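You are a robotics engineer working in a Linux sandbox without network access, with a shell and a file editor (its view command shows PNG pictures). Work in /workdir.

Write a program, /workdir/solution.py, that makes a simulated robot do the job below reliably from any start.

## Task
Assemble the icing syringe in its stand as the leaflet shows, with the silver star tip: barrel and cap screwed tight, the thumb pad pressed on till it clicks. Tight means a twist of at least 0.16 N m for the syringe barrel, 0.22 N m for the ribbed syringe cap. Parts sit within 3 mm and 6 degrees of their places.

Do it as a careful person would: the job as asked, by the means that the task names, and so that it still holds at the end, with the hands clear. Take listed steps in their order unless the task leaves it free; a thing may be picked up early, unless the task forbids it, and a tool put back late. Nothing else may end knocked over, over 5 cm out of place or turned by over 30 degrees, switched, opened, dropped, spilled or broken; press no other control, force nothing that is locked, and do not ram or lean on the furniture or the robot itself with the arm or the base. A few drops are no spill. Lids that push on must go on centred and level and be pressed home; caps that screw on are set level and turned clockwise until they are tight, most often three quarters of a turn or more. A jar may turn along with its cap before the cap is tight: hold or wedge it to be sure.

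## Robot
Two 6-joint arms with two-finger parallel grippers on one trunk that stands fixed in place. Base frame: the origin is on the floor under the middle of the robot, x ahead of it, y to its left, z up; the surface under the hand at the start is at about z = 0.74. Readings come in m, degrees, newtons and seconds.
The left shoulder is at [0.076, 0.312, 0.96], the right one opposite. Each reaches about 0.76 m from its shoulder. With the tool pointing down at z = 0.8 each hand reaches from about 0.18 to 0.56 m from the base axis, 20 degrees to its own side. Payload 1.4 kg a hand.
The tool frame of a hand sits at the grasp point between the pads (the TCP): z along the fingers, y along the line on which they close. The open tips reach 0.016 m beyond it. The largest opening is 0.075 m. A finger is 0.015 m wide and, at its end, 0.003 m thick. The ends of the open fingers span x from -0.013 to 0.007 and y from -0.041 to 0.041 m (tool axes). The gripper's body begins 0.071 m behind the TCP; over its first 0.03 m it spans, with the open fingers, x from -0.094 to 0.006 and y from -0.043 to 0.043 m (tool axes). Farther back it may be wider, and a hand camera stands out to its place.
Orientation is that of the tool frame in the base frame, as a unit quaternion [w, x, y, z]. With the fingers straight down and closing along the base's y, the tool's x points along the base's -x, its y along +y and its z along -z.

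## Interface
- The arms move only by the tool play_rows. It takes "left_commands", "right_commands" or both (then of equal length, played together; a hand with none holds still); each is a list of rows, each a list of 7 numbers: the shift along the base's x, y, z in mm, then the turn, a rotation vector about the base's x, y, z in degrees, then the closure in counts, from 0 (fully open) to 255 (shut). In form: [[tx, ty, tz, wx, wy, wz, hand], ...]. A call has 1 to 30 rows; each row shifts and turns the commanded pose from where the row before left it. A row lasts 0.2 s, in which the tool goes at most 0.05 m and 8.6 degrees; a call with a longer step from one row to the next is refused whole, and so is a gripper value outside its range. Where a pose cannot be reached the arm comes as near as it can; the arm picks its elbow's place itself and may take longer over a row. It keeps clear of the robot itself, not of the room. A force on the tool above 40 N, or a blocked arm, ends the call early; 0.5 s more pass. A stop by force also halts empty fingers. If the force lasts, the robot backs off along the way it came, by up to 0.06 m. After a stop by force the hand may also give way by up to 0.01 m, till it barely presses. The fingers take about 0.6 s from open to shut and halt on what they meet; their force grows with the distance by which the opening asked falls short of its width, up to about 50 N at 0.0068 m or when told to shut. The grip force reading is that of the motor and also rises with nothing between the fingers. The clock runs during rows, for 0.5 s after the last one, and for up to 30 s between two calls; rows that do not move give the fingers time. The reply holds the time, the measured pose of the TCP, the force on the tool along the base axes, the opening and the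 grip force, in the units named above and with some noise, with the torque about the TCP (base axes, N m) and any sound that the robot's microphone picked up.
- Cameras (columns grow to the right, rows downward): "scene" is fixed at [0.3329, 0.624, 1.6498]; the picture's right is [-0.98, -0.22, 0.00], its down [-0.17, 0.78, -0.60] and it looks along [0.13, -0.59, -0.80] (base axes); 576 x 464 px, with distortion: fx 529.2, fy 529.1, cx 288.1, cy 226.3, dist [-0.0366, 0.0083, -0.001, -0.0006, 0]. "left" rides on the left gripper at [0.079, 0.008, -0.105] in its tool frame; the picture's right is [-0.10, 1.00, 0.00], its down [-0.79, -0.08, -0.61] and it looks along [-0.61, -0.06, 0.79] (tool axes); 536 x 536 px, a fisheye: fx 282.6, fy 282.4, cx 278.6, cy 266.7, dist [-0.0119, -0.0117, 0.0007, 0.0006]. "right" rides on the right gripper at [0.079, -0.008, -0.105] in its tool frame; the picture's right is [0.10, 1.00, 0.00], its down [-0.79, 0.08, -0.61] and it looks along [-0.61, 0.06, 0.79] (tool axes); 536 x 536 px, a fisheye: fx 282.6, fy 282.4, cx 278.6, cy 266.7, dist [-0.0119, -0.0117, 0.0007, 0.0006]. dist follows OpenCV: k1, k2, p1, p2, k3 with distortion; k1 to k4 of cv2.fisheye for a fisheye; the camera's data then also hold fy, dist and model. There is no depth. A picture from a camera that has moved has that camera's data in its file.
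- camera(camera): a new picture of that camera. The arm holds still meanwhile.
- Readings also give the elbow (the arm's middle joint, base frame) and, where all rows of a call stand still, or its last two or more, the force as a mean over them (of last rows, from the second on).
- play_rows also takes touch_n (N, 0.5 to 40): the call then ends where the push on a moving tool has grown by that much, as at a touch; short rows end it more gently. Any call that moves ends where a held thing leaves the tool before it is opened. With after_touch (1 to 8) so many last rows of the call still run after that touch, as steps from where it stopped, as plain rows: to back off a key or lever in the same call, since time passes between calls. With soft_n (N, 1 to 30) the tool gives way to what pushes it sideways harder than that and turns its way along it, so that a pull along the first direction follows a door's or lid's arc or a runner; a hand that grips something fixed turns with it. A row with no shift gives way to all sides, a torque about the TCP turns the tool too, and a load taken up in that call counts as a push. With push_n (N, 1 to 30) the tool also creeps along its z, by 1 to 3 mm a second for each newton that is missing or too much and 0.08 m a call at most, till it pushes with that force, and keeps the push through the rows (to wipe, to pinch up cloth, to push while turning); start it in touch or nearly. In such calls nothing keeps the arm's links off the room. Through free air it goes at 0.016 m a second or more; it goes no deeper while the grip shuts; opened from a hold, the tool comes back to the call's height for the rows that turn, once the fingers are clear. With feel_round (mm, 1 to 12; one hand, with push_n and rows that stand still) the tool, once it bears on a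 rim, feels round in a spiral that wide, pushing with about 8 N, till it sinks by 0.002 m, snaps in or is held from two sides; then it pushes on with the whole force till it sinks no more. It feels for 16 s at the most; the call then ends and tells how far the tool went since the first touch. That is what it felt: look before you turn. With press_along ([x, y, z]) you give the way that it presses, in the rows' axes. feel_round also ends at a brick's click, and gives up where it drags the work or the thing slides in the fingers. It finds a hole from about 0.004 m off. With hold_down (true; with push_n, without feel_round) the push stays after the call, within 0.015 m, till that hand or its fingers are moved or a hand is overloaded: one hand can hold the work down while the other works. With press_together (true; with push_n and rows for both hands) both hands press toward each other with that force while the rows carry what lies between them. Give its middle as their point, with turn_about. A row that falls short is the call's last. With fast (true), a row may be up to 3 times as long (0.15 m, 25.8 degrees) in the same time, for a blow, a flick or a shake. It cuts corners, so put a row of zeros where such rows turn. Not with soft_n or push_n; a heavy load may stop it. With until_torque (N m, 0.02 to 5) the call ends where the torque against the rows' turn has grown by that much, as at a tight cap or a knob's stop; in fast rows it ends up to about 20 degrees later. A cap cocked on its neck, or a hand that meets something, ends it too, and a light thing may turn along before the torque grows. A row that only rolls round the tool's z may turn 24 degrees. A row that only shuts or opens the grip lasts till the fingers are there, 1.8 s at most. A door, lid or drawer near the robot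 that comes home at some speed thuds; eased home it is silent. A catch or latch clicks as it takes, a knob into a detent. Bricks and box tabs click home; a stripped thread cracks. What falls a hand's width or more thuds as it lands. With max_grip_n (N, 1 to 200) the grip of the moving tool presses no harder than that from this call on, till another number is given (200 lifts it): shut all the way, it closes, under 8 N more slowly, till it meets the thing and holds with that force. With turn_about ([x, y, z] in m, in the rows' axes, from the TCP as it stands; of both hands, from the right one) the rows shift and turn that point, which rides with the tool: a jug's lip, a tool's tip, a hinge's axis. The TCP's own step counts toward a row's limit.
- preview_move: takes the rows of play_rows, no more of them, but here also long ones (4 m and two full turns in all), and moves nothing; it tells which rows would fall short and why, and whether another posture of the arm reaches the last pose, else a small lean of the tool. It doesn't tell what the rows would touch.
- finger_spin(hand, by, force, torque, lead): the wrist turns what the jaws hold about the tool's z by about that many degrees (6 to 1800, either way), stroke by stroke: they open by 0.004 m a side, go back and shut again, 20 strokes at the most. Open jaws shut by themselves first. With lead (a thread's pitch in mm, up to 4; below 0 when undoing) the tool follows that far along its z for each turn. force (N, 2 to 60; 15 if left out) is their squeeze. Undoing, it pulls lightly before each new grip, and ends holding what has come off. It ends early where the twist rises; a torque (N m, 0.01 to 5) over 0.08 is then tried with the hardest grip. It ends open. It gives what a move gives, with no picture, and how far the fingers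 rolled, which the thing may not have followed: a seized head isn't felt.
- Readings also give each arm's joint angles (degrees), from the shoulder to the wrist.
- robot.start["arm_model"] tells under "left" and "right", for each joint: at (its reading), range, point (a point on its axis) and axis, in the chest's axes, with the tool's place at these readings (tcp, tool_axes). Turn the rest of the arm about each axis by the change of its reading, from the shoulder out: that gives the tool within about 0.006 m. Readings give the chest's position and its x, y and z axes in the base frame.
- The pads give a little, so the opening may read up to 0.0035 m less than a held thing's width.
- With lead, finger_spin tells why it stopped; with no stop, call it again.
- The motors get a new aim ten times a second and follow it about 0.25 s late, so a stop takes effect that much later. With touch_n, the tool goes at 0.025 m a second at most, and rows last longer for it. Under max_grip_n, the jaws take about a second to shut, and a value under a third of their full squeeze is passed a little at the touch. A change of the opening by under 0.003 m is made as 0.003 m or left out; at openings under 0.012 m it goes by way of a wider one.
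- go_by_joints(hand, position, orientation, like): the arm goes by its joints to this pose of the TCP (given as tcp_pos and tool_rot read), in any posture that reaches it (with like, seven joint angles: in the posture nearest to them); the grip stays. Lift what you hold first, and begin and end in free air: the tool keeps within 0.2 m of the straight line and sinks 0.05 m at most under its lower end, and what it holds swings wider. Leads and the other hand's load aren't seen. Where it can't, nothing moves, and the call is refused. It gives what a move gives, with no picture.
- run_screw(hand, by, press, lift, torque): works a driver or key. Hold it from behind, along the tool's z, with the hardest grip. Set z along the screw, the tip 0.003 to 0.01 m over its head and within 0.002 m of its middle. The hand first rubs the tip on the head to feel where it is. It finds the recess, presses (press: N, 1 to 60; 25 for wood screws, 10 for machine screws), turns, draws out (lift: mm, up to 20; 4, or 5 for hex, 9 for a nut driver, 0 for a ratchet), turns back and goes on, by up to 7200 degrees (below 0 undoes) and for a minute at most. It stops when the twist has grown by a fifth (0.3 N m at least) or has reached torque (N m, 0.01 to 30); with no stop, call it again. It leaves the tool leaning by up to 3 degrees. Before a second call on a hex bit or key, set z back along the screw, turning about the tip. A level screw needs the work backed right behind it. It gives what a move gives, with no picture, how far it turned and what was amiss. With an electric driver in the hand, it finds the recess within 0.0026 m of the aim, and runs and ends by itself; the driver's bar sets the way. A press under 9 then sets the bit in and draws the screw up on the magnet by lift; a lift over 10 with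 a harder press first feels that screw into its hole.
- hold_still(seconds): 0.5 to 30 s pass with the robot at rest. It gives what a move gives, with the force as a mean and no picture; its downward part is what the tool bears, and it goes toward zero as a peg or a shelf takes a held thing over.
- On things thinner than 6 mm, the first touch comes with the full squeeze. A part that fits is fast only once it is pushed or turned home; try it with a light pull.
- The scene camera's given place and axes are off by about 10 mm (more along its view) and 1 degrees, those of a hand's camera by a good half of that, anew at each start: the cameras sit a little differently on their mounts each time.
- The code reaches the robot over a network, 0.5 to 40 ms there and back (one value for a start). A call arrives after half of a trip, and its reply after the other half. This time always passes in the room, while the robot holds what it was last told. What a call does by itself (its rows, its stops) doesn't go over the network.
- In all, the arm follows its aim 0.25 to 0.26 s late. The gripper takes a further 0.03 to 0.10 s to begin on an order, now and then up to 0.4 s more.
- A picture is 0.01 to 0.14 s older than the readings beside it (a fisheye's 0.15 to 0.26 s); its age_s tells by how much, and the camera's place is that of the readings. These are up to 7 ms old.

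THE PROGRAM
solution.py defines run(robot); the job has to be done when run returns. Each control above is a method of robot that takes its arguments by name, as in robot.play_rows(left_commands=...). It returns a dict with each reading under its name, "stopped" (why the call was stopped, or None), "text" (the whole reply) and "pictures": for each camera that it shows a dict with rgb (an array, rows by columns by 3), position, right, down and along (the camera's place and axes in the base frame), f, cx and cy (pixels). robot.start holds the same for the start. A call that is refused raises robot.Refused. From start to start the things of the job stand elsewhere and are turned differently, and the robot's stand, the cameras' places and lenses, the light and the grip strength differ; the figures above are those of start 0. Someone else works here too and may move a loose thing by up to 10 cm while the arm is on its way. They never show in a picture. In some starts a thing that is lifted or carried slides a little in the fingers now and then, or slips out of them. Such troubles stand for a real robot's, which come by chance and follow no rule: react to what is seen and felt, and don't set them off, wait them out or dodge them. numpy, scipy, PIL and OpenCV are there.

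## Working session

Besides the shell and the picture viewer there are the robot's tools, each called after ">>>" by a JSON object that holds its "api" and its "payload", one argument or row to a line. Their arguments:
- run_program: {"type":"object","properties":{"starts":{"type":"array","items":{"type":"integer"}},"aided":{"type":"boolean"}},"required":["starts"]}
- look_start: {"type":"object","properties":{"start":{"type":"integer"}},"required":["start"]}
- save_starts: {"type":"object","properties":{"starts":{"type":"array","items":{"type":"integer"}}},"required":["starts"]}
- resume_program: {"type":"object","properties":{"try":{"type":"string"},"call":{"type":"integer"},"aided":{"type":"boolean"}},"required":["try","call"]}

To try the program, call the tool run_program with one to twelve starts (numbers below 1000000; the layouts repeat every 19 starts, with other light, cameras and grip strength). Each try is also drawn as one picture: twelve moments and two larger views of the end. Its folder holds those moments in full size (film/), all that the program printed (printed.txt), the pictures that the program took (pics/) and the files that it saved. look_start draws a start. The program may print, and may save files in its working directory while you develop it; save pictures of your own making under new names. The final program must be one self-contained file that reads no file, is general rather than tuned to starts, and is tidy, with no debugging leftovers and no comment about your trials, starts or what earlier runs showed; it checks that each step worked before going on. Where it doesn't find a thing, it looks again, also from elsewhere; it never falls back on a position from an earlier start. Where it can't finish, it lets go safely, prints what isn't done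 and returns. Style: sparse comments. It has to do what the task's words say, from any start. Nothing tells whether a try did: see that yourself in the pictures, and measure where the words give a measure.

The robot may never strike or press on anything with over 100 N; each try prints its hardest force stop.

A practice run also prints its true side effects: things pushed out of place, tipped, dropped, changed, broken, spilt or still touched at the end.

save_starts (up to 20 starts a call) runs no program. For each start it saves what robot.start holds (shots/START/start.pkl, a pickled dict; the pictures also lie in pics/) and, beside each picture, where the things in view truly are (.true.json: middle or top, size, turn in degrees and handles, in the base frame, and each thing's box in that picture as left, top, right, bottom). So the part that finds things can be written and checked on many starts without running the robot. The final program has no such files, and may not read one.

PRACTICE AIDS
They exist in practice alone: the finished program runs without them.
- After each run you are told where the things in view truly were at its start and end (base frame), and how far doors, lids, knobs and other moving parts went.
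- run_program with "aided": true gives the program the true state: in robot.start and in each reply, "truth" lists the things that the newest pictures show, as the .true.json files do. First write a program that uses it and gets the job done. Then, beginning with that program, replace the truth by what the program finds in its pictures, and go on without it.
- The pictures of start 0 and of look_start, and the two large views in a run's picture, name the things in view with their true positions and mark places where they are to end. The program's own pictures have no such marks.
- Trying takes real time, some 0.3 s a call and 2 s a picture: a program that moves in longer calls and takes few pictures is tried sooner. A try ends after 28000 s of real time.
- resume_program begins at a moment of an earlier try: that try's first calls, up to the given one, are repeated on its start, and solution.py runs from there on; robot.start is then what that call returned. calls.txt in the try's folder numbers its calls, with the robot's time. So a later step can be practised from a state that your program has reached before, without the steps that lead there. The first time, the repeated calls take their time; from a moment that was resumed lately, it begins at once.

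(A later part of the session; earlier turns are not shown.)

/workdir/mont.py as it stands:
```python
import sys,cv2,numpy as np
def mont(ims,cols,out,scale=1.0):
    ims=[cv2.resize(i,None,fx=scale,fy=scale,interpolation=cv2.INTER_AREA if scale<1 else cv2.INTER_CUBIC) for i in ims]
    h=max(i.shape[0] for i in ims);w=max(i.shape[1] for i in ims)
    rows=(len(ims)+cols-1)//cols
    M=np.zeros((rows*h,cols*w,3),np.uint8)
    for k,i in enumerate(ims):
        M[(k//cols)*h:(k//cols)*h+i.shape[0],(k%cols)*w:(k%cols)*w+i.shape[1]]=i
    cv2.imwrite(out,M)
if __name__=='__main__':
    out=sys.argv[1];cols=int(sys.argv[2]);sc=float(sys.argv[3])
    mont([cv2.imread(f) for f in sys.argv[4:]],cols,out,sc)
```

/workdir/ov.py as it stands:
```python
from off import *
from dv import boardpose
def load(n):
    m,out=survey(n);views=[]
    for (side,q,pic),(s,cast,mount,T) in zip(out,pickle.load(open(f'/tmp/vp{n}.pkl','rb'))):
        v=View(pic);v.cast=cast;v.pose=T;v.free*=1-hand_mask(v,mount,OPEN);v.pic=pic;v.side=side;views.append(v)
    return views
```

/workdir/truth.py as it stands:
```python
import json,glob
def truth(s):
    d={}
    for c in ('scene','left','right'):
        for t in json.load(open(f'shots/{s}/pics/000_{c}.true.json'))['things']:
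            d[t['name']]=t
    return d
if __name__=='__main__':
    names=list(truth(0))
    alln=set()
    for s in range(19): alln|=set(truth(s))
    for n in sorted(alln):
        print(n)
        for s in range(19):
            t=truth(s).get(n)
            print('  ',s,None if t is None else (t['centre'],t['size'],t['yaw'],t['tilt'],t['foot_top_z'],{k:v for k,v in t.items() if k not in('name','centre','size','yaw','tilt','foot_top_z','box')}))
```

View /workdir/start0/pics/000_scene.png

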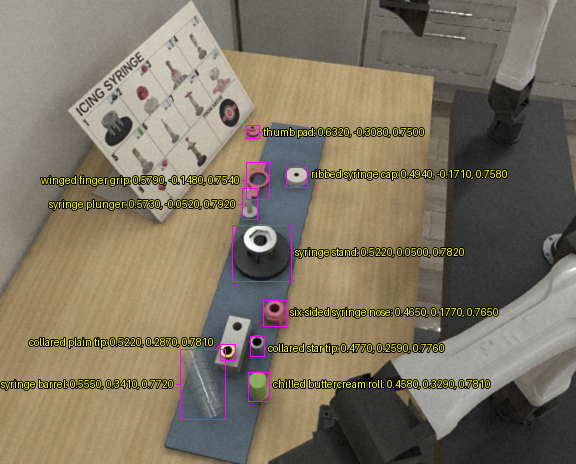

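```bash
cd /workdir && cat t10.py ovm.py; ls /tmp/found*.pkl | wc -l; python truth.py | head -70
```

```text
from ov import *
from find import *
NAMES={'stand':'syringe stand','nose':'six-sided syringe nose','tip':'collared star tip','barrel':'syringe barrel','roll':'chilled buttercream roll','plunger':'syringe plunger','grip':'winged finger grip','cap':'ribbed syringe cap','pad':'thumb pad'}
SH=shapes()
def go(n,verbose=False):
    devlog.Dev.echo=verbose
    V=load(n);b=Belief();th={k:Thing(k,s,b) for k,s in SH.items()}
    for k in('table','board','block','plain tip'): th[k].put(boardpose(n),spread(0,0))
    t0=time.time();S=Search(V,[t for t in th.values() if t.known])
    sc,T=S.leaflet(th['leaflet'],th['board']);th['leaflet'].put(T,spread(0,0));S.claim(th['leaflet'])
    out='%2d leaf %.2f '%(n,sc)
    for k in RESTS:
        sc,T=S.part(th[k]);t=truth(n)[NAMES[k]]
        if T is None: out+=' %s NONE'%k;continue
        th[k].put(T,spread(0,0));S.claim(th[k])
        e=norm(th[k].centre-t['centre'])*1000;tilt=angle(T[:3,2],Z);et=abs(tilt-t['tilt'])
        if k in('roll','grip'): et=min(et,abs(180-tilt-t['tilt']))
        out+=' %s %.2f %.0f/%.0f%s'%(k[:3],sc,e,et,'!!' if e>4 or et>6 else '')
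    print(out,'%.0fs'%(time.time()-t0),flush=True)
    if verbose:
        pass
    pickle.dump({k:t.pose for k,t in th.items() if t.known},open(f'/tmp/found{n}.pkl','wb'))
    return V,th
if __name__=='__main__':
    for n in map(int,sys.argv[1:]): go(n,len(sys.argv)<4)
def show(V,th,idx):
    ims=[]
    for i in idx:
        v=V[i];im=v.rgb[...,::-1].copy()
        for k,t in th.items():
            if t.known and k not in('table',):
                P=t.shape.contours(apply(inv(t.pose),v.pose[:3,3]))[0]
                if len(P):
                    for u,w in v.project(apply(t.pose,P)): cv2.circle(im,(int(u+.5),int(w+.5)),0,(0,0,255) if k in('tip','barrel','plunger') else (0,255,0),-1)
        ims.append(cv2.rotate(im,cv2.ROTATE_180)[150:])
    return ims
import sys,cv2,glob
from mont import mont
r=glob.glob('/workdir/runs/%s*'%sys.argv[1])[0]
ims=[]
for a in sys.argv[2:]:
    im=cv2.imread(r+'/ov/%03d.jpg'%int(a))[260:1000,130:940];cv2.putText(im,a,(10,40),0,1.2,(0,255,255),2);ims.append(im)
c=2 if len(ims) in(2,4) else 3 if len(ims)<=9 else 4
mont(ims,min(c,len(ims)),'/workdir/v/a.png',{2:.9,3:.7,4:.55}[c])
19
chilled buttercream roll
   0 ([0.458, 0.329, 0.781], [0.032, 0.032, 0.062], 102.0, 0, [0.75, 0.812], {})
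   1 ([0.562, 0.369, 0.781], [0.032, 0.032, 0.062], -111.0, 0, [0.75, 0.812], {})
   2 ([0.519, 0.369, 0.771], [0.032, 0.032, 0.062], -7.0, 0, [0.74, 0.802], {})
   3 ([0.458, 0.353, 0.781], [0.032, 0.032, 0.062], -37.0, 0, [0.75, 0.812], {})
   4 ([0.481, 0.187, 0.781], [0.032, 0.032, 0.062], -4.0, 0, [0.75, 0.812], {})
   5 ([0.589, 0.328, 0.781], [0.032, 0.032, 0.062], 180.0, 0, [0.75, 0.812], {})
   6 ([0.55, 0.274, 0.781], [0.032, 0.032, 0.062], -130.0, 0, [0.75, 0.812], {})
   7 ([0.589, 0.387, 0.756], [0.032, 0.032, 0.062], 90.0, 90, [0.736, 0.776], {})
   8 ([0.549, 0.349, 0.781], [0.032, 0.032, 0.062], 118.0, 0, [0.75, 0.812], {})
   9 ([0.552, 0.464, 0.771], [0.032, 0.032, 0.062], 88.0, 0, [0.74, 0.802], {})
   10 ([0.553, 0.345, 0.781], [0.032, 0.032, 0.062], 116.0, 0, [0.75, 0.812], {})
   11 ([0.543, 0.422, 0.771], [0.032, 0.032, 0.062], 102.0, 0, [0.74, 0.802], {})
   12 ([0.543, 0.235, 0.781], [0.032, 0.032, 0.062], 118.0, 0, [0.75, 0.812], {})
   13 ([0.466, 0.479, 0.781], [0.032, 0.032, 0.062], -60.0, 0, [0.75, 0.812], {})
   14 ([0.63, 0.347, 0.756], [0.032, 0.032, 0.062], 91.0, 90, [0.74, 0.772], {})
   15 ([0.507, 0.498, 0.756], [0.032, 0.032, 0.062], 179.0, 90, [0.734, 0.778], {})
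   16 ([0.46, 0.241, 0.781], [0.032, 0.032, 0.062], -129.0, 0, [0.75, 0.812], {})
   17 ([0.588, 0.312, 0.756], [0.032, 0.032, 0.062], -90.0, 90, [0.734, 0.778], {})
   18 ([0.542, 0.275, 0.781], [0.032, 0.032, 0.062], 146.0, 0, [0.75, 0.812], {})
collared plain tip
   0 ([0.522, 0.287, 0.781], [0.024, 0.024, 0.053], -90.0, 0, [0.754, 0.807], {})
   1 ([0.522, 0.237, 0.781], [0.024, 0.024, 0.053], -90.0, 0, [0.754, 0.807], {})
   2 ([0.522, 0.187, 0.781], [0.024, 0.024, 0.053], -90.0, 0, [0.754, 0.807], {})
   3 ([0.522, 0.237, 0.781], [0.024, 0.024, 0.053], -90.0, 0, [0.754, 0.807], {})
   4 ([0.522, 0.137, 0.781], [0.024, 0.024, 0.053], -90.0, 0, [0.754, 0.807], {})
   5 ([0.522, 0.237, 0.781], [0.024, 0.024, 0.053], -90.0, 0, [0.754, 0.807], {})
   6 None
   7 ([0.472, 0.237, 0.781], [0.024, 0.024, 0.053], -90.0, 0, [0.754, 0.807], {})
   8 ([0.522, 0.237, 0.781], [0.024, 0.024, 0.053], -90.0, 0, [0.754, 0.807], {})
   9 ([0.472, 0.287, 0.781], [0.024, 0.024, 0.053], -90.0, 0, [0.754, 0.807], {})
   10 ([0.572, 0.187, 0.781], [0.024, 0.024, 0.053], -90.0, 0, [0.754, 0.807], {})
   11 ([0.522, 0.237, 0.781], [0.024, 0.024, 0.053], -90.0, 0, [0.754, 0.807], {})
   12 ([0.522, 0.137, 0.781], [0.024, 0.024, 0.053], -90.0, 0, [0.754, 0.807], {})
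   13 ([0.522, 0.337, 0.781], [0.024, 0.024, 0.053], -90.0, 0, [0.754, 0.807], {})
   14 ([0.522, 0.237, 0.781], [0.024, 0.024, 0.053], -90.0, 0, [0.754, 0.807], {})
   15 ([0.522, 0.287, 0.781], [0.024, 0.024, 0.053], -90.0, 0, [0.754, 0.807], {})
   16 ([0.522, 0.187, 0.781], [0.024, 0.024, 0.053], -90.0, 0, [0.754, 0.807], {})
   17 ([0.472, 0.187, 0.781], [0.024, 0.024, 0.053], -90.0, 0, [0.754, 0.807], {})
   18 ([0.522, 0.137, 0.781], [0.024, 0.024, 0.053], -90.0, 0, [0.754, 0.807], {})
collared star tip
   0 ([0.477, 0.259, 0.776], [0.024, 0.024, 0.053], -77.0, 0, [0.75, 0.803], {})
   1 ([0.477, 0.221, 0.776], [0.024, 0.024, 0.053], 9.0, 0, [0.75, 0.803], {})
   2 ([0.485, 0.127, 0.776], [0.024, 0.024, 0.053], -13.0, 0, [0.75, 0.803], {})
   3 ([0.439, 0.16, 0.766], [0.024, 0.024, 0.053], 114.0, 0, [0.74, 0.793], {})
   4 ([0.574, 0.129, 0.776], [0.024, 0.024, 0.053], -22.0, 0, [0.75, 0.803], {})
   5 ([0.476, 0.062, 0.776], [0.024, 0.024, 0.053], -38.0, 0, [0.75, 0.803], {})
   6 ([0.511, 0.097, 0.776], [0.024, 0.024, 0.053], 53.0, 0, [0.75, 0.803], {})
   7 ([0.395, 0.327, 0.766], [0.024, 0.024, 0.053], 176.0, 0, [0.74, 0.793], {})
   8 ([0.47, 0.109, 0.776], [0.024, 0.024, 0.053], 100.0, 0, [0.75, 0.803], {})
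   9 ([0.421, 0.306, 0.776], [0.024, 0.024, 0.053], -140.0, 0, [0.75, 0.803], {})
   10 ([0.61, 0.205, 0.776], [0.024, 0.024, 0.053], -13.0, 0, [0.75, 0.803], {})
   11 ([0.489, 0.185, 0.776], [0.024, 0.024, 0.053], 22.0, 0, [0.75, 0.803], {})
   12 ([0.619, 0.094, 0.749], [0.024, 0.024, 0.053], 89.0, 82, [0.729, 0.769], {})
   13 ([0.619, 0.197, 0.749], [0.024, 0.024, 0.053], -128.0, 82, [0.732, 0.766], {})
   14 ([0.482, 0.143, 0.776], [0.024, 0.024, 0.053], -132.0, 0, [0.75, 0.803], {})
   15 ([0.406, 0.335, 0.749], [0.024, 0.024, 0.053], 82.0, 82, [0.729, 0.769], {})
   16 ([0.599, 0.048, 0.766], [0.024, 0.024, 0.053], -5.0, 0, [0.74, 0.793], {})
   17 ([0.392, 0.271, 0.766], [0.024, 0.024, 0.053], -6.0, 0, [0.74, 0.793], {})
   18 ([0.44, 0.271, 0.766], [0.024, 0.024, 0.053], 25.0, 0, [0.74, 0.793], {})
ribbed syringe cap
   0 ([0.494, -0.171, 0.758], [0.049, 0.049, 0.017], -167.0, 0, [0.75, 0.767], {})
   1 ([0.522, -0.3, 0.758], [0.049, 0.049, 0.017], -90.0, 0, [0.75, 0.767], {})
   2 ([0.59, -0.465, 0.754], [0.049, 0.049, 0.017], -15.0, 13, [0.738, 0.77], {})
   3 ([0.516, -0.333, 0.758], [0.049, 0.049, 0.017], 118.0, 0, [0.75, 0.767], {})
   4 ([0.586, -0.471, 0.758], [0.049, 0.049, 0.017], -93.0, 0, [0.75, 0.767], {})
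   5 ([0.581, -0.349, 0.758], [0.049, 0.049, 0.017], 88.0, 0, [0.75, 0.767], {})
   6 ([0.572, -0.4, 0.758], [0.049, 0.049, 0.017], -90.0, 0, [0.75, 0.767], {})
   7 ([0.472, -0.3, 0.758], [0.049, 0.049, 0.017], -90.0, 0, [0.75, 0.767], {})
   8 ([0.59, -0.375, 0.758], [0.049, 0.049, 0.017], -113.0, 0, [0.75, 0.767], {})Traceback (most recent call last):
  File "/workdir/truth.py", line 16, in <module>
    print('  ',s,None if t is None else (t['centre'],t['size'],t['yaw'],t['tilt'],t['foot_top_z'],{k:v for k,v in t.items() if k not in('name','centre','size','yaw','tilt','foot_top_z','box')}))
    ~~~~~^^^^^^^^^^^^^^^^^^^^^^^^^^^^^^^^^^^^^^^^^^^^^^^^^^^^^^^^^^^^^^^^^^^^^^^^^^^^^^^^^^^^^^^^^^^^^^^^^^^^^^^^^^^^^^^^^^^^^^^^^^^^^^^^^^^^^^^^^^^^^^^^^^^^^^^^^^^^^^^^^^^^^^^^^^^^^^^^^^^^^^^^^
BrokenPipeError: [Errno 32] Broken pipe
```

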